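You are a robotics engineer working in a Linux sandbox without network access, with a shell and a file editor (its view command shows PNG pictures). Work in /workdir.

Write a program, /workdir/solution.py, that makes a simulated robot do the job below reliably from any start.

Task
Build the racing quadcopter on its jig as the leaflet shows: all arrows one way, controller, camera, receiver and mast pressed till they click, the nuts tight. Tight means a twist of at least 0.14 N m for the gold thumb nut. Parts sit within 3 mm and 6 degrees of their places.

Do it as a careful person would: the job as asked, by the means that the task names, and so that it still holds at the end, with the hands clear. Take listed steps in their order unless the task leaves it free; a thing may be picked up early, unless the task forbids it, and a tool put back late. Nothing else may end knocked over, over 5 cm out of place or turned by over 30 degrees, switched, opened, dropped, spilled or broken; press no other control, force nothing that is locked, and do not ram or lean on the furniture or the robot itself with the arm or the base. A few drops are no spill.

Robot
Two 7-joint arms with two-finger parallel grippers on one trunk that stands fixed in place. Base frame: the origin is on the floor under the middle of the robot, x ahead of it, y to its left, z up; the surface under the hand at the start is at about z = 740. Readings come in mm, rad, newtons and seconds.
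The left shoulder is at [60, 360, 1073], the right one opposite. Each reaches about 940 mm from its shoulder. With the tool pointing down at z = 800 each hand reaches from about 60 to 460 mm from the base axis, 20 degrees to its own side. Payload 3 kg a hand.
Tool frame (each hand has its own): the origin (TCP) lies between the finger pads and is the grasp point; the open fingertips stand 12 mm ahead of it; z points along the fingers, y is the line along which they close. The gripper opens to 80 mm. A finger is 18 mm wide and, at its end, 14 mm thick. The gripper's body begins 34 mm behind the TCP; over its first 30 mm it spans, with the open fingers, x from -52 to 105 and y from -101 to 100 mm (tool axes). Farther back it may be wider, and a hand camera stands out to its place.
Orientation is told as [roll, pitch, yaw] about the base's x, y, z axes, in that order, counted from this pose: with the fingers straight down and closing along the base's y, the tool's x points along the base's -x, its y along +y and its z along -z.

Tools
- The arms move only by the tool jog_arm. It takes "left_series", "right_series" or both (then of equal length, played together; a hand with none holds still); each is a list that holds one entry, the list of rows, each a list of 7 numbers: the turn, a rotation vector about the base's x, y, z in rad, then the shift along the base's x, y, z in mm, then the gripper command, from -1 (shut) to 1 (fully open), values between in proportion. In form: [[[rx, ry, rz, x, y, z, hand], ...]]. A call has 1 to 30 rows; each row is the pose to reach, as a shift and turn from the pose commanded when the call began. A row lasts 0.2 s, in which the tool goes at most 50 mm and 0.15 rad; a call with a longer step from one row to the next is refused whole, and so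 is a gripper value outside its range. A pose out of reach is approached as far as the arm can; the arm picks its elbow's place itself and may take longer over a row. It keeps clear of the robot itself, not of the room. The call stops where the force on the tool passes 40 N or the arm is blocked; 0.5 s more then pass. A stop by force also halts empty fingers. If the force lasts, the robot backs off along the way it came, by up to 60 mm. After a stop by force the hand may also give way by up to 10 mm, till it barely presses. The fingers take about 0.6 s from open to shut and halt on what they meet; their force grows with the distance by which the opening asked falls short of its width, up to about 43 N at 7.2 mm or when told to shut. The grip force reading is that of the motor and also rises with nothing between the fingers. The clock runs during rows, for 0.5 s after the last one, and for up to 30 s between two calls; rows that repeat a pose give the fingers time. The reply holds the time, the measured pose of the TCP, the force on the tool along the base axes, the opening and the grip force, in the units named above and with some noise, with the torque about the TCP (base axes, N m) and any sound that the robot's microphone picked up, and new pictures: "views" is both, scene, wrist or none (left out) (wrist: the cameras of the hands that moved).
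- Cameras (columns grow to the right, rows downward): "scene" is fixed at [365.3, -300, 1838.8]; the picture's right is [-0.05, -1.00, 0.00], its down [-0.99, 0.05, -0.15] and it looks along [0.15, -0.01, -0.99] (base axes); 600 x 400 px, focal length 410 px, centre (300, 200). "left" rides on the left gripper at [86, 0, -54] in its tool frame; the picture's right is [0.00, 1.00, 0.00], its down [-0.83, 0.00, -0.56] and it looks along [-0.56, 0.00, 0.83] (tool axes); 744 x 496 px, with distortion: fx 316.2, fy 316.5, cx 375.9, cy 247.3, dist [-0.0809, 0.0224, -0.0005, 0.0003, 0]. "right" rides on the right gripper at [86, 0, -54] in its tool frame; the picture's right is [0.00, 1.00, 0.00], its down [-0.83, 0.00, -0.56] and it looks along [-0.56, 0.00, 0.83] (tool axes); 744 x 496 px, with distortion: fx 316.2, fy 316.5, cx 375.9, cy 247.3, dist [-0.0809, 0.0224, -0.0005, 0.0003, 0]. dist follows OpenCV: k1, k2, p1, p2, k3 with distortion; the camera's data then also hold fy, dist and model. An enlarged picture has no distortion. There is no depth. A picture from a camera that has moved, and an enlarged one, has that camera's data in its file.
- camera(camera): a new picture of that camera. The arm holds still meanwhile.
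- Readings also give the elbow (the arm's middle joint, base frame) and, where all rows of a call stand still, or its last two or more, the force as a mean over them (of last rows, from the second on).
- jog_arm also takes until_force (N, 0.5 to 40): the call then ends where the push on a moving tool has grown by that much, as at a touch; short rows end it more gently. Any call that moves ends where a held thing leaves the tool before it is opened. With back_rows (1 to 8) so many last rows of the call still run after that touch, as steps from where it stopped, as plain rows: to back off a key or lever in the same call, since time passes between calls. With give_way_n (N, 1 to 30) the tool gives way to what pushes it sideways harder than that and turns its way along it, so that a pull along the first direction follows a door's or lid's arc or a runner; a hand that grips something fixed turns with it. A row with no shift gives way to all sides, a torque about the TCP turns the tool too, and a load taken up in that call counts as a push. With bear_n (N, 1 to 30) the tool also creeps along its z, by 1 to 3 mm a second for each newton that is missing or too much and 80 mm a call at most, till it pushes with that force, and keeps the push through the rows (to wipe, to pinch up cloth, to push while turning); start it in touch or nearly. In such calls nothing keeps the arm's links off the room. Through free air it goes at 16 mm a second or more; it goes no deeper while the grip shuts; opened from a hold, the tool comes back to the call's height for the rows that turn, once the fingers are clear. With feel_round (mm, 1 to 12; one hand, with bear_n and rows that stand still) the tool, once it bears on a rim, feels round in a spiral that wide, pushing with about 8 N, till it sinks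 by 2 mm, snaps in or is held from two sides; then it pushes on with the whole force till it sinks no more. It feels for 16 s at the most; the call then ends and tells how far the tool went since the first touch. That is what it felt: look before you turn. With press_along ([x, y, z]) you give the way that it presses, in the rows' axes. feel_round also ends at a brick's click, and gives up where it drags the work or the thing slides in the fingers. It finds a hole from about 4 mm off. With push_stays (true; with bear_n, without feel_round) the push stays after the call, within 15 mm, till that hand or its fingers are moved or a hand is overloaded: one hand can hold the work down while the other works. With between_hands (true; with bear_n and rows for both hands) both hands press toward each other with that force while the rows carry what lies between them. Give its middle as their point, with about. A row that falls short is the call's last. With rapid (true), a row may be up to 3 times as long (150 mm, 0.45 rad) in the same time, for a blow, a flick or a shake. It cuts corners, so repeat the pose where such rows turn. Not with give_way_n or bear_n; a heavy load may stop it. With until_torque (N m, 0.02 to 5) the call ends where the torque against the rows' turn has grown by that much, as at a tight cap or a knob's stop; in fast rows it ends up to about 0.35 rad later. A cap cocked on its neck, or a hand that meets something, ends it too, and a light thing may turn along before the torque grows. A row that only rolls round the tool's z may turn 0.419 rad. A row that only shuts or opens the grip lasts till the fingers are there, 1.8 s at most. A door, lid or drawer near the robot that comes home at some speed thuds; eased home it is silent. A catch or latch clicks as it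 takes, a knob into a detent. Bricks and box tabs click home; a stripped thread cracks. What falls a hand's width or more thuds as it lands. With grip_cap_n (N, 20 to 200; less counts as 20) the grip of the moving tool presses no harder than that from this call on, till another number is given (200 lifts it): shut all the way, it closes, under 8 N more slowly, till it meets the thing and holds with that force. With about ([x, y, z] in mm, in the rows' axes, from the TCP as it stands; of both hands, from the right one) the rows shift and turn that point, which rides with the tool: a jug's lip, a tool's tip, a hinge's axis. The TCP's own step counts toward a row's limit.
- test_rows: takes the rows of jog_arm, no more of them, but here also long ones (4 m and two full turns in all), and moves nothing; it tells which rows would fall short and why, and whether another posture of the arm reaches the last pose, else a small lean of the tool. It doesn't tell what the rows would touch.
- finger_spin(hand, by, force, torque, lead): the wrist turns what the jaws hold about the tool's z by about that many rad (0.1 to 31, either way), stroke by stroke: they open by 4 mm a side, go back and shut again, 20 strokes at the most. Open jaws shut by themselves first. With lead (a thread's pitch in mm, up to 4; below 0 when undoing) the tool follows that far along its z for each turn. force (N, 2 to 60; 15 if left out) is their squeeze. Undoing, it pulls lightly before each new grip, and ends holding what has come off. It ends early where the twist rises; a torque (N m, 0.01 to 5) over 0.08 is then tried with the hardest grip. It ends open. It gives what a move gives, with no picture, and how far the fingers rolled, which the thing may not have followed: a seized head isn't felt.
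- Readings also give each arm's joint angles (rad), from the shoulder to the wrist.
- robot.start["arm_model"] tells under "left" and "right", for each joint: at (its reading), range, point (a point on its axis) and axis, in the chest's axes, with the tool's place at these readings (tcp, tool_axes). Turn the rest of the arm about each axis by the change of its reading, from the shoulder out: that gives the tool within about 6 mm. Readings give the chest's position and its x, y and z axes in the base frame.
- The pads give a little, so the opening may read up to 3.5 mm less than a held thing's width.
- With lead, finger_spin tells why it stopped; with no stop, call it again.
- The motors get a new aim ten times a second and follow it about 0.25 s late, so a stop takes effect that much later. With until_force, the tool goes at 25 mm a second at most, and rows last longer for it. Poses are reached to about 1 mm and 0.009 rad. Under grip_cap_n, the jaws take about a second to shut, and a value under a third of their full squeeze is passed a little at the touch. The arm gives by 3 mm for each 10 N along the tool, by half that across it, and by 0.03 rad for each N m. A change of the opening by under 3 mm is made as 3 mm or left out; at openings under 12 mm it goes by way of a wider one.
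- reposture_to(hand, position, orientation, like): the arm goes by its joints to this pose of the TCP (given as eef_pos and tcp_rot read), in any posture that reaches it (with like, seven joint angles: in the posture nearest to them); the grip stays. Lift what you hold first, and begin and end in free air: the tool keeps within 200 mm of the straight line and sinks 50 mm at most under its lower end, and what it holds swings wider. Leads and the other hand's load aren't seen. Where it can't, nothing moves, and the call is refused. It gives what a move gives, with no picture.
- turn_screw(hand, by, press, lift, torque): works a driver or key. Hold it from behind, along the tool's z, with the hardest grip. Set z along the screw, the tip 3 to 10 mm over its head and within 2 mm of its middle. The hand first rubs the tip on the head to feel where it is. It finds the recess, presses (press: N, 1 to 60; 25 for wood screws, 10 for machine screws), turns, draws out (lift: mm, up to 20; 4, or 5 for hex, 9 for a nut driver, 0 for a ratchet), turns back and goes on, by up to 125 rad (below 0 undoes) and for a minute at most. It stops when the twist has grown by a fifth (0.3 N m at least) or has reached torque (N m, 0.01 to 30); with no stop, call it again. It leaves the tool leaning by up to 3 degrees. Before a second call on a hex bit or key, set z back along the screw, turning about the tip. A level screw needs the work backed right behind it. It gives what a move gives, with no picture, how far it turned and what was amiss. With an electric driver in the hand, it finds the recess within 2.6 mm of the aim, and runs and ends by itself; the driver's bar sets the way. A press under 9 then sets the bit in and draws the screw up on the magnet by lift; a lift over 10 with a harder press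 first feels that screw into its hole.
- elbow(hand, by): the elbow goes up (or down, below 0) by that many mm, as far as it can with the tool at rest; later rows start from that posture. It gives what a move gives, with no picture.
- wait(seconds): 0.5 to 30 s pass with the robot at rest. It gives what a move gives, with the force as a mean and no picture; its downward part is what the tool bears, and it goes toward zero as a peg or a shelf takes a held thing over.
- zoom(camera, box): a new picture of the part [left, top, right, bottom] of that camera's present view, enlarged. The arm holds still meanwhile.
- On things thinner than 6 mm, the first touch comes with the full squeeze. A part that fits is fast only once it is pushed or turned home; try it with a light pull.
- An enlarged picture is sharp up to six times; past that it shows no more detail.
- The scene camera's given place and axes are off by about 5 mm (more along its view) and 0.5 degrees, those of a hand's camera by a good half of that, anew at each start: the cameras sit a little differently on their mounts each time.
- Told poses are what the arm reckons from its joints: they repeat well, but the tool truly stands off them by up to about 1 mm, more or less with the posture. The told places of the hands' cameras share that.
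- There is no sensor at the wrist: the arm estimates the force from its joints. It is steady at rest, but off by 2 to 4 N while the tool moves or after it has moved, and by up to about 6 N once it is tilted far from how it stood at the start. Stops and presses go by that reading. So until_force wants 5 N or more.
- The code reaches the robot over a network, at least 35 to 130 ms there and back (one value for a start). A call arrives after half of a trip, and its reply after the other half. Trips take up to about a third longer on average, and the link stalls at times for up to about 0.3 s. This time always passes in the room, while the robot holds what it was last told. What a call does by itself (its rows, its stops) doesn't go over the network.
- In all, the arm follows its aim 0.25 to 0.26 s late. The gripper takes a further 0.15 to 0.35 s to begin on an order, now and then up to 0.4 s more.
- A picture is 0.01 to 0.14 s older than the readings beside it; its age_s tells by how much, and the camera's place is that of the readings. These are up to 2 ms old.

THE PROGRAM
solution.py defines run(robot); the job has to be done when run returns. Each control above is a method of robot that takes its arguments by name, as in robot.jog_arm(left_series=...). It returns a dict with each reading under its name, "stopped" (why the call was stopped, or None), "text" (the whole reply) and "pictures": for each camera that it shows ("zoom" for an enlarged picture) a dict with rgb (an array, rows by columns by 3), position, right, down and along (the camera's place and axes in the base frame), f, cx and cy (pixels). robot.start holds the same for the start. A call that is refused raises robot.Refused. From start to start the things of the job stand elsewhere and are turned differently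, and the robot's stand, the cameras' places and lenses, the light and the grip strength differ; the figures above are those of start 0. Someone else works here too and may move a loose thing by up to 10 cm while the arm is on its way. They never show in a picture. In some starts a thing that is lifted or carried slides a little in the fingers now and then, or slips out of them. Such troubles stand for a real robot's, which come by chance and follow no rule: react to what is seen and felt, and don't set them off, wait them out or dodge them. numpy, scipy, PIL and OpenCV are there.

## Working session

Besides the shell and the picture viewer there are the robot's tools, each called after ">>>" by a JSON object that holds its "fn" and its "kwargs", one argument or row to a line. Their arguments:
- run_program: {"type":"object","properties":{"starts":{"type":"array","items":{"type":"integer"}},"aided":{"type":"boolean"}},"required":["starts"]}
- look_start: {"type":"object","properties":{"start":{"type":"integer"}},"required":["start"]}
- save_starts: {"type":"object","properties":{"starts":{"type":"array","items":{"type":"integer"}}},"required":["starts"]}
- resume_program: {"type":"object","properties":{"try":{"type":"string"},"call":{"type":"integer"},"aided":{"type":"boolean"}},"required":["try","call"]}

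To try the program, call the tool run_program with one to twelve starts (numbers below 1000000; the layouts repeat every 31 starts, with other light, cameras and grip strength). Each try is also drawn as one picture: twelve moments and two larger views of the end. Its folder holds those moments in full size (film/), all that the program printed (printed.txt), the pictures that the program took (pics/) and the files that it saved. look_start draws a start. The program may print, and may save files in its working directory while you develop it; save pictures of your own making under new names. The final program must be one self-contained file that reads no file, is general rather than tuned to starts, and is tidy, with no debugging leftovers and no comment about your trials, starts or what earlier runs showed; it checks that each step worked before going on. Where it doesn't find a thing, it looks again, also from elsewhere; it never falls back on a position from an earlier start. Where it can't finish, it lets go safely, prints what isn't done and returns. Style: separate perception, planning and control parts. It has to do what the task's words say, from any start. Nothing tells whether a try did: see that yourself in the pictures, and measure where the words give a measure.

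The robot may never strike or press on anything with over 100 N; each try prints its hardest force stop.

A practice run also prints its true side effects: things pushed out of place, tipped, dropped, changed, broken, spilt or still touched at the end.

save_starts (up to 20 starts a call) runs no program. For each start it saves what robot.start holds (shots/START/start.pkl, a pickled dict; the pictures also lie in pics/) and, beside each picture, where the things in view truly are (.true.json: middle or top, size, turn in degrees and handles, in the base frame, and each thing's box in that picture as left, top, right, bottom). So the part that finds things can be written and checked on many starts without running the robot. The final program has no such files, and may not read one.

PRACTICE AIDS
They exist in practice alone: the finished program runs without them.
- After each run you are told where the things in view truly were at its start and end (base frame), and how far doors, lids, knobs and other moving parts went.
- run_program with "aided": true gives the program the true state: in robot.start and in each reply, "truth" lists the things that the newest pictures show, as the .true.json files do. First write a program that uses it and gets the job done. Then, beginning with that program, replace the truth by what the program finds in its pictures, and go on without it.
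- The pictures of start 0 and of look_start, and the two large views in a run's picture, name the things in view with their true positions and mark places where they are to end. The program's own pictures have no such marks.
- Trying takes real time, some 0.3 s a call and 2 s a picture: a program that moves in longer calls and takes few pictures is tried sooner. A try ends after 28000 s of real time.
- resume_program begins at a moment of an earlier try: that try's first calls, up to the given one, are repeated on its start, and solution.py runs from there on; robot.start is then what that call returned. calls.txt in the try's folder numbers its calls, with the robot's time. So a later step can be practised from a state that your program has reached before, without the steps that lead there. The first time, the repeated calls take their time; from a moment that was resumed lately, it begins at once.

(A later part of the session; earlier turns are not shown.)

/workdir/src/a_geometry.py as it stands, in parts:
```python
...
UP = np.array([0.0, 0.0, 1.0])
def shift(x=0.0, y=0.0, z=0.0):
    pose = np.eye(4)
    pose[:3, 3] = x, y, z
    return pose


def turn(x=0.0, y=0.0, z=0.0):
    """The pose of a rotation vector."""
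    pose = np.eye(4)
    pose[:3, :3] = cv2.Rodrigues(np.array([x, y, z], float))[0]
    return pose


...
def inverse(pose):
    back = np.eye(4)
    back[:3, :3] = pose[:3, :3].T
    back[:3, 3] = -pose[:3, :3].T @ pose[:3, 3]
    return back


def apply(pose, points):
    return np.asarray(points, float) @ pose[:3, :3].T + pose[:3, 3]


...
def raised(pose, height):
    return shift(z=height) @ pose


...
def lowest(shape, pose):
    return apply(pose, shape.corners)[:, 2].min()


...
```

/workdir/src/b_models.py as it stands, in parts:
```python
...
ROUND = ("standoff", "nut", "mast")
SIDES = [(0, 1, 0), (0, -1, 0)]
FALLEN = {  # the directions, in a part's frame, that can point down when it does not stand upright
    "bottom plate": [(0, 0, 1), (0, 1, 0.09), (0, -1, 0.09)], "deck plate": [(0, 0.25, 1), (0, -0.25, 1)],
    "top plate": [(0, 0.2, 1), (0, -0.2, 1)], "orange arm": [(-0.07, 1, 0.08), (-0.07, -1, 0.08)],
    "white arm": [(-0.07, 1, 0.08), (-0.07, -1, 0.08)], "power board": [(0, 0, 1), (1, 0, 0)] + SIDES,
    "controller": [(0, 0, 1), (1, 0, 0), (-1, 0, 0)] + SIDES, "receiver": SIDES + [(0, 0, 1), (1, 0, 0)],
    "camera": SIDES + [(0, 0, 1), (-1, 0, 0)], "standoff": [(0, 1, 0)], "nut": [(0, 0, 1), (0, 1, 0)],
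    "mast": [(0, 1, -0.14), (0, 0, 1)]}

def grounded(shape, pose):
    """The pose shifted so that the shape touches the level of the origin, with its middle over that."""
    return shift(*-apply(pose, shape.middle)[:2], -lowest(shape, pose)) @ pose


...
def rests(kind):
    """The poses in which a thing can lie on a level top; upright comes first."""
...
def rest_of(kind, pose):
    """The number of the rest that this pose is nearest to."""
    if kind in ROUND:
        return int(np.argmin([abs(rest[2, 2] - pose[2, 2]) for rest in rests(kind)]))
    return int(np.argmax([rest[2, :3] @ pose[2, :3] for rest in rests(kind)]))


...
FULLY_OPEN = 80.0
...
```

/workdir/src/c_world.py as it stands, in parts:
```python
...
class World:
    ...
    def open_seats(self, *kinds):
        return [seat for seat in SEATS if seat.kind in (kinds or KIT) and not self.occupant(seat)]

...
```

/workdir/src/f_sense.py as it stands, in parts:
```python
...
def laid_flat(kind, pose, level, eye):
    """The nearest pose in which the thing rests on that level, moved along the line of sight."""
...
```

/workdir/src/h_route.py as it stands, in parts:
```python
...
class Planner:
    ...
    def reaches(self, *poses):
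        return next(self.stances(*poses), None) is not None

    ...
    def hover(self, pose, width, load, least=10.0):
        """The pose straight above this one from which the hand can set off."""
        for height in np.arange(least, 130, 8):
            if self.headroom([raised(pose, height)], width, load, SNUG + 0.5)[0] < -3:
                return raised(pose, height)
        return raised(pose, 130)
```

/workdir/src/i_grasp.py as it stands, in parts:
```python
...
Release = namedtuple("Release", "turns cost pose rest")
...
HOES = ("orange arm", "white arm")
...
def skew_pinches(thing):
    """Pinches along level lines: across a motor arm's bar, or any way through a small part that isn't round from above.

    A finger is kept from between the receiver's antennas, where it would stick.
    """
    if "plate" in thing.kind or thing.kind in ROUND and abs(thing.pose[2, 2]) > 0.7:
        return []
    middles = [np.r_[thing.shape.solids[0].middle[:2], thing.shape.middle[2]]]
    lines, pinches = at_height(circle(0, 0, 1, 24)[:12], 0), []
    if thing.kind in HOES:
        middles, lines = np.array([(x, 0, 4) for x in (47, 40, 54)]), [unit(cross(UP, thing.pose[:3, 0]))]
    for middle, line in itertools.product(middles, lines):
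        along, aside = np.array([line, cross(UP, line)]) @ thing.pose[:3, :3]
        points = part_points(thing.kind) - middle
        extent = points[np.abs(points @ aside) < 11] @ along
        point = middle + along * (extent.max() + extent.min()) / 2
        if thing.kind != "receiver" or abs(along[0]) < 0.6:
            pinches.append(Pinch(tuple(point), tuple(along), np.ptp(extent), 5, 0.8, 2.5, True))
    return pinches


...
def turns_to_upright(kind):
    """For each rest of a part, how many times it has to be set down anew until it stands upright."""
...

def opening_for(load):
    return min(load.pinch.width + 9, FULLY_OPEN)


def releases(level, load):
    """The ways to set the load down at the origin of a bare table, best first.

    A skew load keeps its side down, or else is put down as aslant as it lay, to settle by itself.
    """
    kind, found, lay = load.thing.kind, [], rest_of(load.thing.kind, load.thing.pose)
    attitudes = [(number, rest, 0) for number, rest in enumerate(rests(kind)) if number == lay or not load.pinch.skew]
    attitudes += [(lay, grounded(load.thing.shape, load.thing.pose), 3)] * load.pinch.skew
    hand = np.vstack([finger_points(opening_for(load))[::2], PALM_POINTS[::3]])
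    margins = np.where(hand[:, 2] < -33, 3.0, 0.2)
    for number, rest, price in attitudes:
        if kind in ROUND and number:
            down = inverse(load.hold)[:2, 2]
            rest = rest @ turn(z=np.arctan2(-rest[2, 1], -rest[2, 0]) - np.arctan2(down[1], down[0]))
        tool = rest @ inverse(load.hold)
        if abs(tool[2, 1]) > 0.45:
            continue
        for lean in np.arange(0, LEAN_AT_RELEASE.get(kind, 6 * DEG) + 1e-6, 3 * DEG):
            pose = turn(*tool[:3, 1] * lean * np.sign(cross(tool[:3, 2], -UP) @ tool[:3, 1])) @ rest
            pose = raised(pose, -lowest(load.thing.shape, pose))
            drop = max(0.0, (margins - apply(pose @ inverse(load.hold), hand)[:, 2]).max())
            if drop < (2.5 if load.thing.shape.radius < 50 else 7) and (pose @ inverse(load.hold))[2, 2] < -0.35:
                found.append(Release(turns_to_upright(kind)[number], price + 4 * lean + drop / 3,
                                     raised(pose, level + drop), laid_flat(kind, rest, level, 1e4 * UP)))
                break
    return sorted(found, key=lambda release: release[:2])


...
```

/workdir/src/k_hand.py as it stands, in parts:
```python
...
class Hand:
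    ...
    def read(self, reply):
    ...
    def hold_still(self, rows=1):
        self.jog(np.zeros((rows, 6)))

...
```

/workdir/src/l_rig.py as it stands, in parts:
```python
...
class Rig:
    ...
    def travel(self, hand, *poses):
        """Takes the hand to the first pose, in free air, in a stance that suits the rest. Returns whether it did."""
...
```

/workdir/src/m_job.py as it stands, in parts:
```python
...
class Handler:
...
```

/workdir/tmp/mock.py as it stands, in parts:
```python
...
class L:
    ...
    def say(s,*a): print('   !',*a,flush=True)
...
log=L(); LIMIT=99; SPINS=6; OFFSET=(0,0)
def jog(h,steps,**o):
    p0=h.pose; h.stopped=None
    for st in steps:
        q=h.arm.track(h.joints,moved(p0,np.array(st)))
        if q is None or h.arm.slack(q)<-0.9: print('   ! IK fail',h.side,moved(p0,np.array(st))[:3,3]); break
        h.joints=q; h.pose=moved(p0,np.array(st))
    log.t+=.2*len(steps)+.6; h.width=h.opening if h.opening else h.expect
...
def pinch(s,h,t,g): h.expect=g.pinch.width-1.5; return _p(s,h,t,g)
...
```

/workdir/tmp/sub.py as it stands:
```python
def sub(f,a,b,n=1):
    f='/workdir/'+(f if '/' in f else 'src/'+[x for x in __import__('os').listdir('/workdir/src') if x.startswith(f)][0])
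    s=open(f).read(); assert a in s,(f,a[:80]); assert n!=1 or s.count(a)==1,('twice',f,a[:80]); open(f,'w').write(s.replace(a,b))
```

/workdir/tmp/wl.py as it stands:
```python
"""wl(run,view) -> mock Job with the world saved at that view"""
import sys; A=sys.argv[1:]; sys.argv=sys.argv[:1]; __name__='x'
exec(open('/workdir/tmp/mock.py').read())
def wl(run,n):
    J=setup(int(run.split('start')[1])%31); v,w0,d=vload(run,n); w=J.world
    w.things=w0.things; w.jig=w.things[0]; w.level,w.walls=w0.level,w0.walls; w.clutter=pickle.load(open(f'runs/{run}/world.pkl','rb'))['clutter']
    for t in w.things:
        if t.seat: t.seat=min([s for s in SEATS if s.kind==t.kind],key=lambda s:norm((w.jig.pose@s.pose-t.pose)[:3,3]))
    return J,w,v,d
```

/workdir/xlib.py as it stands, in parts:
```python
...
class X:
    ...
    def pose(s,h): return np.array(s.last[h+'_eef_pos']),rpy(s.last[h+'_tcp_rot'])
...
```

```bash
cd /workdir; cat src/f_sense.py; cat tmp/sub.py; ls tmp/*.py | head -100 | xargs -n1 basename | tr '\n' ' '; sed -n 125,146p runs/035_start221/calls.txt
```

```text
# =====================================================================================
# Perception, part 3: keeping the world up to date from pictures
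# =====================================================================================

SURE = 0.53  # the score from which a thing counts as seen
FIRST_LOOK, SECOND_LOOK = 2.0, 1.5  # how far off (mm) a part may be after the survey, and after a search for it
WALL_GAP = 19.0  # between the table and the walls
FINGERS = Shape([(None, solid) for solid in finger_solids(FULLY_OPEN)])
SEARCH_ORDER = ("bottom plate", "top plate", "deck plate", "orange arm", "white arm", "mast", "power board",
                "controller", "receiver", "camera", "standoff", "nut")


def mount_from_fingers(view, tool):
    """A picture of the open fingers in the tool's frame, its camera set to where it truly sits."""
    view = view.within(tool)
    view.hiders, view.mask = [], None
    steps = grid((7, 0.5), (7, 0.5), (9, 1.5), 0, 0, 0)
    steps[:, :3] = steps[:, :3] @ view.camera[:3, :3].T
    rough = best_step(FINGERS, np.eye(4), [view], steps, 0.3)[0]
    fit = refine(FINGERS, rough, [view], [2, 2, 2, 0.001, 0.001, 0.001], (1, 0.6, 0.4))
    view.camera = inverse(fit.pose) @ view.camera
    return view


def calibrate(mounts, finger_views, shots, jig):
    """Refines the cameras' mounts and the jig's pose together. A shot is (number of its mount, tool pose, view)."""
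    def mount(k, numbers):
        return mounts[k] @ motion(numbers[6 * k + 6:6 * k + 12])

    sights = [(FINGERS, view, lambda numbers, k=k: inverse(mount(k, numbers))) for k, view in enumerate(finger_views)]
    sights += [(SHAPES["jig"], view,
                lambda numbers, k=k, tool=tool: inverse(tool @ mount(k, numbers)) @ moved(jig, numbers))
               for k, tool, view in shots]
    spreads = np.r_[3, 3, 1, 0.001, 0.001, 0.02, np.tile([1, 1, 1, 0.006, 0.006, 0.006], len(mounts))]
    numbers = align(sights, spreads, (4, 2.5, 1.5, 1, 0.6, 0.4), 400)[0]
    return [mount(k, numbers) for k in range(len(mounts))], moved(jig, numbers)


def hidden_by(views, things):
    return [view.behind([thing.body for thing in things]) for view in views]


def find_furniture(world, views):
    """Adds the leaflets and the walls behind the table's edges."""
    for entry in find_leaflets(views, world.jig.pose):
        world.things.append(Thing("leaflet", entry.pose, 2 + 30 * (entry.score < 0.55)))
    views = hidden_by(views, world.things[1:])
    for heading in (-np.pi / 2, 0):
        out, distance, score = find_table_edge(views, world.jig.pose, heading)
        if score > 0.3:
            world.walls.append((out, distance + WALL_GAP))


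def find_holders(world, views):
    """Adds the rack and the peg strip, which stand beside the jig."""
    views = hidden_by(views, [thing for thing in world.things if thing is not world.jig])
    for kind in ("rack", "peg strip"):
        fixtures = [thing for thing in world.things if thing.kind in ("jig", "rack")]
        entry = find_wooden(kind, views, world.level, world.jig.middle - [0, 110, 0], fixtures)
        log("found", kind, entry.pose[:2, 3].round(), round(yaw_of(entry.pose) / DEG), round(entry.score, 2))  #dev
        if entry.score > 0.25:
            world.things.append(Thing(kind, entry.pose, 2.0))


def find_parts(world, views, kinds, tumbled=False):
    """Adds those parts of these kinds that are not yet known, and notes where doubtful ones lie."""
    views = hidden_by(views, [thing for thing in world.things
                              if thing.kind == "leaflet" or "plate" in thing.kind and not thing.seat])
    for kind in kinds:
        for _ in range(2):
            own = hidden_by(views, [thing for thing in world.mistakable(kind)
                                    if "plate" not in kind and alike(thing.kind, kind)])
            count, usual = world.missing(kind), patterns(kind)[:USUAL_RESTS.get(kind, 1)]
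            known = [thing for thing in world.things if thing.kind not in KIT] + world.mistakable(kind)
            entries = distinct(find(world, usual, own, False), known) if count else []
            if tumbled and sum(entry.score > 0.72 for entry in entries) < count:
                entries += [entry for pattern in patterns(kind) for entry in find(world, [pattern], own, True)]
                entries = distinct(entries, known)
            for entry in entries[:count]:
                log("found", kind, apply(entry.pose, SHAPES[kind].middle).round(), round(entry.score, 2), round(tilt_of(entry.pose) / DEG))  #dev
                if entry.score > SURE:
                    sunk = lowest(SHAPES[kind], entry.pose) < world.level - 1.5
                    overhead = entry.pose[:3, 3] + 1e4 * UP
                    pose = laid_flat(kind, entry.pose, world.level, overhead) if sunk else entry.pose
                    world.things.append(Thing(kind, pose, SECOND_LOOK if tumbled else FIRST_LOOK))
                    views = hidden_by(views, world.things[-1:]) if "plate" in kind else views
                elif entry.score > 0.3:
                    world.hints.append(entry)


def find_everything(world, views):
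    find_furniture(world, views)
    find_parts(world, views, SEARCH_ORDER[:3])
    find_holders(world, views)
    find_parts(world, views, SEARCH_ORDER[3:])
    find_clutter(world, views)


def find_clutter(world, views):
    pitch, first = 5.0, np.array([30, -180])
    places = (np.stack(np.mgrid[:200, :340], -1) + first) * pitch
    views = hidden_by(views, [thing for thing in world.things if thing.kind == "leaflet"])
    heights = clutter_heights(views, world.things, places.reshape(-1, 2), world.level).reshape(places.shape[:2])
    heights = np.nan_to_num(heights, nan=5).astype(np.float32)
    heights = cv2.morphologyEx(heights, cv2.MORPH_OPEN, np.ones((2, 2), np.uint8))
    world.clutter = first - 1, np.pad(cv2.dilate(heights, np.ones((3, 3), np.uint8)), 1), pitch


def laid_flat(kind, pose, level, eye):
    """The nearest pose in which the thing rests on that level, moved along the line of sight."""
    shape, rest = SHAPES[kind], rests(kind)[rest_of(kind, pose)]
    up = rest[2, :3]
    if kind in ROUND and abs(up[2]) < 0.9:
        up = np.r_[unit(pose[2, :2]) * norm(up[:2]), up[2]]
    axis, middle = np.cross(pose[:3, :3] @ up, UP), apply(pose, shape.middle)
    pose = shift(*middle) @ turn(*unit(axis) * np.arcsin(min(norm(axis), 1))) @ shift(*-middle) @ pose
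    ray = middle - eye
    return shift(*ray * (level - lowest(shape, pose)) / ray[2]) @ pose


def resting_fit(world, thing, pose, view):
    """The fit of a loose part from about this pose, flat on what lies under it if that suits the picture."""
    kind, shape = thing.kind, thing.shape
    spins = 0 if kind in ROUND and pose[2, 2] > 0.9 else (0.11, max(0.02, 1.2 / shape.radius))
    rough = best_step(shape, pose, [view], grid((6, 1.2), (6, 1.2), 0, 0, 0, spins), 0.7)[0]
    fits = [refine(shape, start, [view], [3, 3, 2.5, 0.1, 0.1, 0.1], reaches, 300)
            for start, reaches in ((rough, (1.5, 1, 0.6, 0.4, 0.3)), (pose, (5, 3, 2, 1.2, 0.7, 0.4, 0.3)))]
    best = max(fits, key=lambda fit: fit.score)
    under = world.heights(apply(best.pose, part_points(kind))[:, :2], 0, [
        other for other in world.others(thing) if other.low[2] < lowest(shape, best.pose) + 1
        and other.kind != "leaflet" and (other.kind not in KIT or thing.lies_on(other))])
    flats = [refine(shape, laid_flat(kind, best.pose, level, view.eye), [view], [2, 2, 0.15, 0.001, 0.001, 0.1],
                    (1.5, 0.8, 0.4, 0.3), 300)
             for level in {world.level, *np.percentile(under, (30, 80), method="nearest")}]
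    flat_fit = max(flats, key=lambda fit: fit.score)
    log("  close", kind, round(best.score, 2), round(flat_fit.score, 2), round(tilt_of(best.pose) / DEG, 1))  #dev
    return max(flat_fit, best._replace(score=0.88 * best.score), key=lambda fit: fit.score)


def squared_rests(kind, pose, level):
    """A box-like part in all its rests on that level, with its sides in the places that they have in this pose."""
    x, y, _ = min(pose[:3, :3].T, key=lambda axis: abs(axis[2]))
    middle, body = apply(pose, SHAPES[kind].solids[0].middle), SHAPES[kind].solids[0].middle
    return [flat(*middle[:2], level, np.arctan2(y, x) + k * np.pi / 2) @ shift(*-apply(rest, body)[:2]) @ rest
            for rest in rests(kind) for k in range(4)]


def close_fit(world, thing, view):
    """A loose part's pose in a close picture, and its score."""
    def fit_from(start):
        pose, score = resting_fit(world, thing, start, view)
        pattern = patterns(thing.kind)[rest_of(thing.kind, pose)]
        if thing.kind not in BOXES:
            pose = right_way_round(pattern, pose, [view], [1, 1, 0.3, 0.01, 0.01, 0.05], (1, 0.6, 0.3))
        return Found(thing.kind, pose, score * min(1.0, pattern.scores(pose[None], [view])[0] / 0.5) ** 0.5)

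    fits = [fit_from(thing.pose @ flip) for flip in [np.eye(4)] + FLIPS.get(thing.kind, [])]
    best = max(fits, key=lambda fit: fit.score)
    if thing.kind in BOXES and 0.35 < best.score < 0.85:
        fits += map(fit_from, squared_rests(thing.kind, best.pose, max(world.level, thing.low[2])))
    return max(fits, key=lambda fit: fit.score)[1:]


def held_fit(view, tool, load):
    """The load with its pose in the fingers as the picture shows it, and a score. It may have slid."""
    shape, view = load.thing.shape, view.within(tool)
    thin = 0.03 if "plate" in load.thing.kind else 0.006
    best = refine(shape, load.hold, [view], [1.0, 0.3, 0.25, thin, 0.012, 0.008], (1.5, 0.8, 0.4, 0.25, 0.2))
    slides = grid((12, 1), 0, (8, 1), 0, (0.36, max(0.03, 1 / shape.radius)), 0)
    roughs = [best_step(shape, load.hold, [view], slides, 0.5)]
    if load.pinch.axis is None and load.thing.kind not in ROUND:  # it may also have spun about the pin that is held
        pin_at, slides = shift(*load.pinch.point), grid((3, 1.5), (1.5, 1.5), (4.5, 1.5), 0, (0.15, 0.03), 0)
        roughs += [best_step(shape, load.hold @ pin_at @ turn(z=spin) @ inverse(pin_at), [view], slides, 0.5)
                   for spin in np.arange(-36, 37, 2) * DEG]
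    rough = max(roughs, key=lambda entry: entry[1])[0]
    slid = refine(shape, rough, [view], [2, 0.5, 2, 0.03, 0.06, 0.02], (1.5, 1, 0.6, 0.4, 0.25, 0.2))
    log("  held", load.thing.kind, round(best.score, 2), step_between(load.hold, best.pose) * [1, 1, 1, 57, 57, 57], round(slid.score, 2), step_between(load.hold, slid.pose) * [1, 1, 1, 57, 57, 57])  #dev
    best = slid if slid.score > best.score + 0.07 else best
    return load._replace(hold=best.pose), best.score


@functools.lru_cache(maxsize=2)
def build_shape(filled):
    """The jig with parts on these seats, as one shape. The motor arms' ends have too much play to go by."""
    members = [(SHAPES["jig"], np.eye(4))] + [(SHAPES[SEATS[k].kind], SEATS[k].pose) for k in filled]
    return Shape([(None, apply(pose, solid.corners)) for shape, pose in members for solid in shape.solids],
                 [(None, apply(pose, mark)) for shape, pose in members for _, mark in shape.marks],
                 trusted=lambda points: (points[:, 2] < 20.7) | (np.abs(points[:, 1]) < 30))


def build_fit(world, view):
    """The jig's pose as this picture shows the jig and what is built on it."""
    shape = build_shape(tuple(k for k, seat in enumerate(SEATS) if world.occupant(seat)))
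    rough = best_step(shape, world.jig.pose, [view], grid((2.5, 0.5), (2.5, 0.5), 0, 0, 0, 0), 0.25, 2500)[0]
    near, far = (refine(shape, start, [view], [1, 1, 0.25, 0.001, 0.001, 0.005], (*wide, 0.8, 0.5, 0.3, 0.25), 2500)
                 for start, wide in ((world.jig.pose, [1.5]), (rough, [])))
    fit = far if far.score > near.score + 0.02 else near
    log("  build", round(fit.score, 2), step_between(world.jig.pose, fit.pose) * [1, 1, 1, 57, 57, 57])  #dev
    return fit


def is_seated(world, seat, view):
    """Whether the picture shows a part on this seat, the right way round."""
    shape = SHAPES[seat.kind]
    home = build_fit(world, view.behind([(shape, world.jig.pose @ seat.pose)])).pose @ seat.pose
    bounds, reaches = [1.5, 1.5, 0.7, 0.02, 0.02, 0.04], (1.2, 0.7, 0.4, 0.3)
    fit = refine(shape, home, [view], bounds, (2,) + reaches)
    off = step_between(home, right_way_round(patterns(seat.kind)[0], fit.pose, [view], bounds, reaches))
    log("  seated?", seat.kind, round(fit.score, 2), off * [1, 1, 1, 57, 57, 57])  #dev
    arrow_seen = shape.marks[0][0] is None or (arrow_match(shape, fit.pose, [view]) or 0) > 0.5
    turned = norm(off[3:5 if seat.kind in ROUND else 6])
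    return arrow_seen and fit.score > 0.45 and norm(off[:3]) < 2.5 and turned < 5 * DEG


def missed_in(views, thing, world):
    """Whether the pictures show the place of a part well, and show that it is not there."""
    tall = [other for other in world.others(thing, world.jig)
            if other.high[2] > thing.high[2] and other.shape.radius > 50]
    views = best_views(thing.shape, thing.pose, hidden_by(views, tall), 3)
    points = apply(thing.pose, thing.shape.points)
    if not views or max(view.sees(points).mean() for view in views) < 0.8:
        return False
    poses = stepped(thing.shape, thing.pose, grid((3, 1.5), (3, 1.5), 0, 0, 0, 0))
    return patterns(thing.kind)[rest_of(thing.kind, thing.pose)].scores(poses, views).max() < 0.55
def sub(f,a,b,n=1):
    f='/workdir/'+(f if '/' in f else 'src/'+[x for x in __import__('os').listdir('/workdir/src') if x.startswith(f)][0])
    s=open(f).read(); assert a in s,(f,a[:80]); assert n!=1 or s.count(a)==1,('twice',f,a[:80]); open(f,'w').write(s.replace(a,b))
am.py balls.py bf.py bf2.py built.py cases.py cf.py ci.py clr.py col.py d1.py d10.py d11.py d12.py d13.py d2.py d3.py d4.py d5.py d6.py d7.py d8.py d9.py det.py dims.py e1.py e2.py ev.py fd.py fd2.py feas.py fh.py fing.py fing2.py fit1.py fit2.py fit3.py flips.py flips2.py hf.py holes.py hs.py jig.py joint.py joint2.py joint3.py joint4.py load.py m0.py mkworld.py mock.py mont.py mv.py patchw.py pm.py prof.py rect.py st.py sub.py sv.py sv2.py sw.py sw2.py sw3.py t1.py top.py unused.py vs.py wall.py why.py why2.py wl.py wmap.py wrap.py 125 164.3 s jog_arm
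126 165.5 s jog_arm
127 166.3 s jog_arm
128 166.4 s zoom
129 167.5 s jog_arm
130 168.7 s reposture_to
131 170.7 s reposture_to
132 171.4 s jog_arm
133 171.5 s zoom
134 172.7 s reposture_to
135 174.1 s jog_arm
136 175.1 s jog_arm
137 176.2 s jog_arm
138 177.6 s jog_arm
139 178.8 s jog_arm
140 179.6 s jog_arm
141 179.7 s zoom
142 181.3 s reposture_to
143 182.9 s jog_arm
144 184.8 s reposture_to
145 185.5 s jog_arm
146 185.6 s camera
```

```bash
cd /workdir; cat > tmp/ed1.py <<'E'
from sub import sub
sub('b_','''SIDES = [(0, 1, 0), (0, -1, 0)]
''','''SIDES = [(0, 1, 0), (0, -1, 0)]
ARM_FALLS = [(-0.07, 1, 0.08), (-0.07, -1, 0.08), (-0.24, 0, 1)]
''')
sub('b_','''    "top plate": [(0, 0.2, 1), (0, -0.2, 1)], "orange arm": [(-0.07, 1, 0.08), (-0.07, -1, 0.08)],
    "white arm": [(-0.07, 1, 0.08), (-0.07, -1, 0.08)], "power board": [(0, 0, 1), (1, 0, 0)] + SIDES,
    "controller": [(0, 0, 1), (1, 0, 0), (-1, 0, 0)] + SIDES, "receiver": SIDES + [(0, 0, 1), (1, 0, 0)],
    "camera": SIDES + [(0, 0, 1), (-1, 0, 0)], "standoff": [(0, 1, 0)], "nut": [(0, 0, 1), (0, 1, 0)],
    "mast": [(0, 1, -0.14), (0, 0, 1)]}''','''    "top plate": [(0, 0.2, 1), (0, -0.2, 1)], "orange arm": ARM_FALLS, "white arm": ARM_FALLS,
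    "power board": [(0, 0, 1), (1, 0, 0)] + SIDES, "controller": [(0, 0, 1), (1, 0, 0), (-1, 0, 0)] + SIDES,
    "receiver": SIDES + [(0, 0, 1), (1, 0, 0)], "camera": SIDES + [(0, 0, 1), (-1, 0, 0)], "standoff": [(0, 1, 0)],
    "nut": [(0, 0, 1), (0, 1, 0)], "mast": [(0, 1, -0.14), (0, 0, 1)]}''')
sub('i_','for x in (47, 40, 54)]','for x in (47, 40, 54, 62, 30)]')
sub('i_','''def opening_for(load):
    return min(load.pinch.width + 9, FULLY_OPEN)
''','''def to_topple(load):
    """Whether the load is a motor arm that lies upside down, which no pinch can turn onto its side."""
    return load.pinch.skew and load.thing.kind in HOES and load.thing.pose[2, 2] < -0.5


def opening_for(load):
    return min(load.pinch.width + 9 + 15 * to_topple(load), FULLY_OPEN)
''')
sub('i_','''    A skew load keeps its side down, or else is put down as aslant as it lay, to settle by itself.
    """
    kind, found, lay = load.thing.kind, [], rest_of(load.thing.kind, load.thing.pose)
    attitudes = [(number, rest, 0) for number, rest in enumerate(rests(kind)) if number == lay or not load.pinch.skew]
    attitudes += [(lay, grounded(load.thing.shape, load.thing.pose), 3)] * load.pinch.skew
''','''    A skew load keeps its side down, or else is put down aslant, to settle or to roll on by itself.
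    """
    kind, shape, found, lay = load.thing.kind, load.thing.shape, [], rest_of(load.thing.kind, load.thing.pose)
    attitudes = [(rest, 0, 0) for number, rest in enumerate(rests(kind)) if number == lay or not load.pinch.skew]
    attitudes += [(grounded(shape, load.thing.pose), 0, 3)] * load.pinch.skew
    if to_topple(load):
        attitudes = [(grounded(shape, rests(kind)[-1] @ turn(x=0.42 * way)), way, 0) for way in (1, -1)]
''')
sub('i_','for number, rest, price in attitudes:\n        if kind in ROUND and number:','for rest, roll, price in attitudes:\n        if kind in ROUND and rest_of(kind, rest):')
sub('i_','pose = raised(pose, -lowest(load.thing.shape, pose))','pose = raised(pose, -lowest(shape, pose))')
sub('i_','''            if drop < (2.5 if load.thing.shape.radius < 50 else 7) and (pose @ inverse(load.hold))[2, 2] < -0.35:
                found.append(Release(turns_to_upright(kind)[number], price + 4 * lean + drop / 3,
                                     raised(pose, level + drop), laid_flat(kind, rest, level, 1e4 * UP)))
''','''            if drop < (2.5 if shape.radius < 50 else 7) and (pose @ inverse(load.hold))[2, 2] < -0.35:
                end = laid_flat(kind, rest @ turn(x=roll), level, 1e4 * UP)
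                found.append(Release(turns_to_upright(kind)[rest_of(kind, end)], price + 4 * lean + drop / 3,
                                     raised(pose, level + drop), end))
''')
E
cd tmp && python3 ed1.py && cd .. && cat tmp/mock.py | head -80; cat tmp/fd2.py | head -40; cat runs/035_start221/pics/171_right.json
```

```text
"""kinematic stand-in for the robot: python3 tmp/mock.py [-v] layouts"""
exec(open('/workdir/tmp/load.py').read())
V='-v' in sys.argv
class L:
    t=0; notes=[]
    def __call__(s,*a):
        if a[0]=='take' and (a[3]!='direct' or abs(a[7])>8): s.notes.append(f"{a[1].replace(' ','')[:7]}:{a[2][0]}{dict(direct='',skew='~',relay='>')[a[3]]}"+(f"{a[7]}" if abs(a[7])>8 else '')+(f"!{a[9]}" if a[9]>688 else ''))
        if a[0]=='stroke': s.notes.append(f'HOE({a[1]},{norm(a[3]):.0f},{a[4]},{a[5]})')
        if V and a[0] in('take','set down','stroke','blocked','tidy'): print(*a,flush=True)
    def say(s,*a): print('   !',*a,flush=True)
    def __getattr__(s,k): return lambda *a:None
log=L(); LIMIT=99; SPINS=6; OFFSET=(0,0)
def jog(h,steps,**o):
    p0=h.pose; h.stopped=None
    for st in steps:
        q=h.arm.track(h.joints,moved(p0,np.array(st)))
        if q is None or h.arm.slack(q)<-0.9: print('   ! IK fail',h.side,moved(p0,np.array(st))[:3,3]); break
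        h.joints=q; h.pose=moved(p0,np.array(st))
    log.t+=.2*len(steps)+.6; h.width=h.opening if h.opening else h.expect
def use(h,tool,**a):
    h.stopped='torque asked for'
    if tool=='reposture_to':
        q=np.array(a['like']); log.t+=.9+1.31*np.abs(q-h.joints).max(); h.joints=q; h.pose=h.arm.forward(q)[0]; h.stopped=None
        if V and abs(q[2])>.1: print('   swivel',q[2])
Hand.jog=jog; Hand.use=use
_p=Handler.pinch
def pinch(s,h,t,g): h.expect=g.pinch.width-1.5; return _p(s,h,t,g)
Handler.pinch=pinch
def inspect(s,h,t):
    t.put(t.pose,.4)
    for o in s.world.loose():
        if o.doubt>1 and norm(o.middle-t.middle)<45: o.put(o.pose,.8)
    return True
Scout.inspect=inspect; Scout.measure_load=lambda s,h,v=None:True; Scout.finds_seated=lambda *a:True; Scout.take_stock=lambda *a:None
Handler.press_home=lambda *a:True
def search(s,kind,near=None): raise Unfinished('search '+kind)
Scout.search=search
def again(s,t,near):
    if not s.look_at(near): print('   ! no view',near)
    t.put(t.pose,1.5)
Scout.find_again=again; Scout.review=lambda s,t:t.put(t.pose,1.5)
class FV:
    def behind(s,b): return s
Hand.look=lambda h,a=None:FV(); build_fit=lambda w,v:Fit(w.jig.pose,1)
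def setup(n):
    global J
    class R: start=pickle.load(open(f'shots/{n}/start.pkl','rb'))
    J=Job(R); d=pickle.load(open(f'worlds/{n}.pkl','rb')); w=J.world
    w.things=[Thing(*t) for t in d['things']]; w.jig=w.things[0]; w.level,w.walls,w.clutter=d['level'],d['walls'],d['clutter']
    for h in J.rig.hands.values(): h.pose=PARKS[h.side]; h.joints=h.arm.posture(h.pose)
    J.rig.working=None
    return J
if __name__=='__main__':
  for n in [int(a) for a in sys.argv[1:] if a[0]!='-']:
    setup(n); t0=time.time(); log.t=0; log.notes=[]; print('==',n,flush=True)
    try:
        for seat in SEATS: J.fill(seat)
        J.withdraw()
    except Unfinished as e: print('   FAILED',e,20-len(J.world.open_seats()))
    print('  ',' '.join(log.notes),f'sim {log.t:.0f} cpu {time.time()-t0:.0f}',flush=True)
exec(open('/workdir/tmp/wl.py').read())
run=A[0]; kind=A[1]; ns=[int(a) for a in A[2:]]
J,w,v,d=wl(run,ns[0]); vs=[vload(run,n)[0] for n in ns]; sh=SHAPES[kind]
vs=hidden_by(vs,[t for t in w.things if t.kind=='leaflet'])
ims=[]
for g in sum([first_guesses(w,[p],vs,True)[:5] for p in patterns(kind)],[]):
    e=pin_down(g.pattern,g.pose,g.view,vs,w.random,(0,.12,.3))
    print(round(g.score,2),patterns(kind).index(g.pattern),vs.index(g.view),apply(g.pose,sh.middle),round(yaw_of(g.pose)/DEG),'->',round(e.score,2),apply(e.pose,sh.middle),round(yaw_of(e.pose)/DEG),round(tilt_of(e.pose)/DEG),g.pattern.scores(e.pose[None],vs),floating(w,kind,e.pose[None]),[t.kind for t in w.things if overlap(kind,e.pose,t.kind,t.pose)],[t.kind for t in w.things if overlap(kind,g.pose,t.kind,t.pose)])
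{"position": [607.2, -205.7, 979.2], "right": [0.1331, 0.9911, 0.0016], "down": [0.9178, -0.1238, 0.3772], "along": [0.374, -0.0488, -0.9261], "f": 316.2, "cx": 375.9, "cy": 247.3, "fy": 316.5, "dist": [-0.0809, 0.0224, -0.0005, 0.0003, 0], "model": "radial", "age_s": 0.038}
```

```bash
cd /workdir; cat >> dev.py <<'E'
def inject2(seats,tilt=0.6,spread=70):
    """toss each of the parts for these seats once over the build"""
    import os
    rng=np.random.default_rng(int(os.getcwd().split('start')[-1])+1000*int(os.getcwd().split('runs/')[-1][:3])); done=set(); plain=Handler.fit
    def fit(s,h,seat):
        w=s.world; k=20-len(w.open_seats())
        if k in seats and k not in done:
            done.add(k); pl=s.rig.planners[h.side]
            for _ in range(12):
                tool=turn(*rng.uniform(-tilt,tilt,2)*[.7,1],0)@turn(z=rng.uniform(-1,1))@h.pose
                mid=apply(tool@h.load.hold,h.load.thing.shape.middle)
                tool=shift(*(w.jig.middle+[*rng.uniform(-spread,spread,2),30]-mid))@tool
                tool=pl.hover(tool,h.width+16,h.load,0)
                if pl.reaches(tool) and s.rig.travel(h,tool):
                    load,h.load=h.load,None; h.opening=min(80,load.pinch.width+14)
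                    a=rng.uniform(0,6.28); h.jog([np.r_[8*np.cos(a)*j,8*np.sin(a)*j,j,0,0,0] for j in range(1,6)]); h.hold_still(3)
                    log.say('inject',load.thing.kind,h.pose[:3,3].round()); raise Dropped
        return plain(s,h,seat)
    Handler.fit=fit
E
cat > solution.py <<'E'
exec(open('/workdir/dev.py').read())
import os
LIMIT=5
if not os.getcwd().endswith('221'): inject2([1,2,3,4])
E
export OMP_NUM_THREADS=1; timeout 500 python3 tmp/mock.py 4 0 13 2>&1 | cut -c1-300
```

```text
== 4
   standof:r> topplat:r> nut:r>-15 deckpla:l> powerbo:r>15 camera:r>49 standof:l> standof:l>-15 standof:l>15 nut:r>-15 mast:l> sim 759 cpu 18
== 0
   bottomp:l>-26 nut:r>49!690 powerbo:r~-15 receive:r~49 camera:r>-26 camera:r>-26 sim 658 cpu 11
== 13
   whitear:r40 HOE(controller,83,32,682) bottomp:l> whitear:r> deckpla:l> control:r>-15 receive:r>-15 camera:r>-26 standof:l>-34 mast:l> sim 761 cpu 18
```

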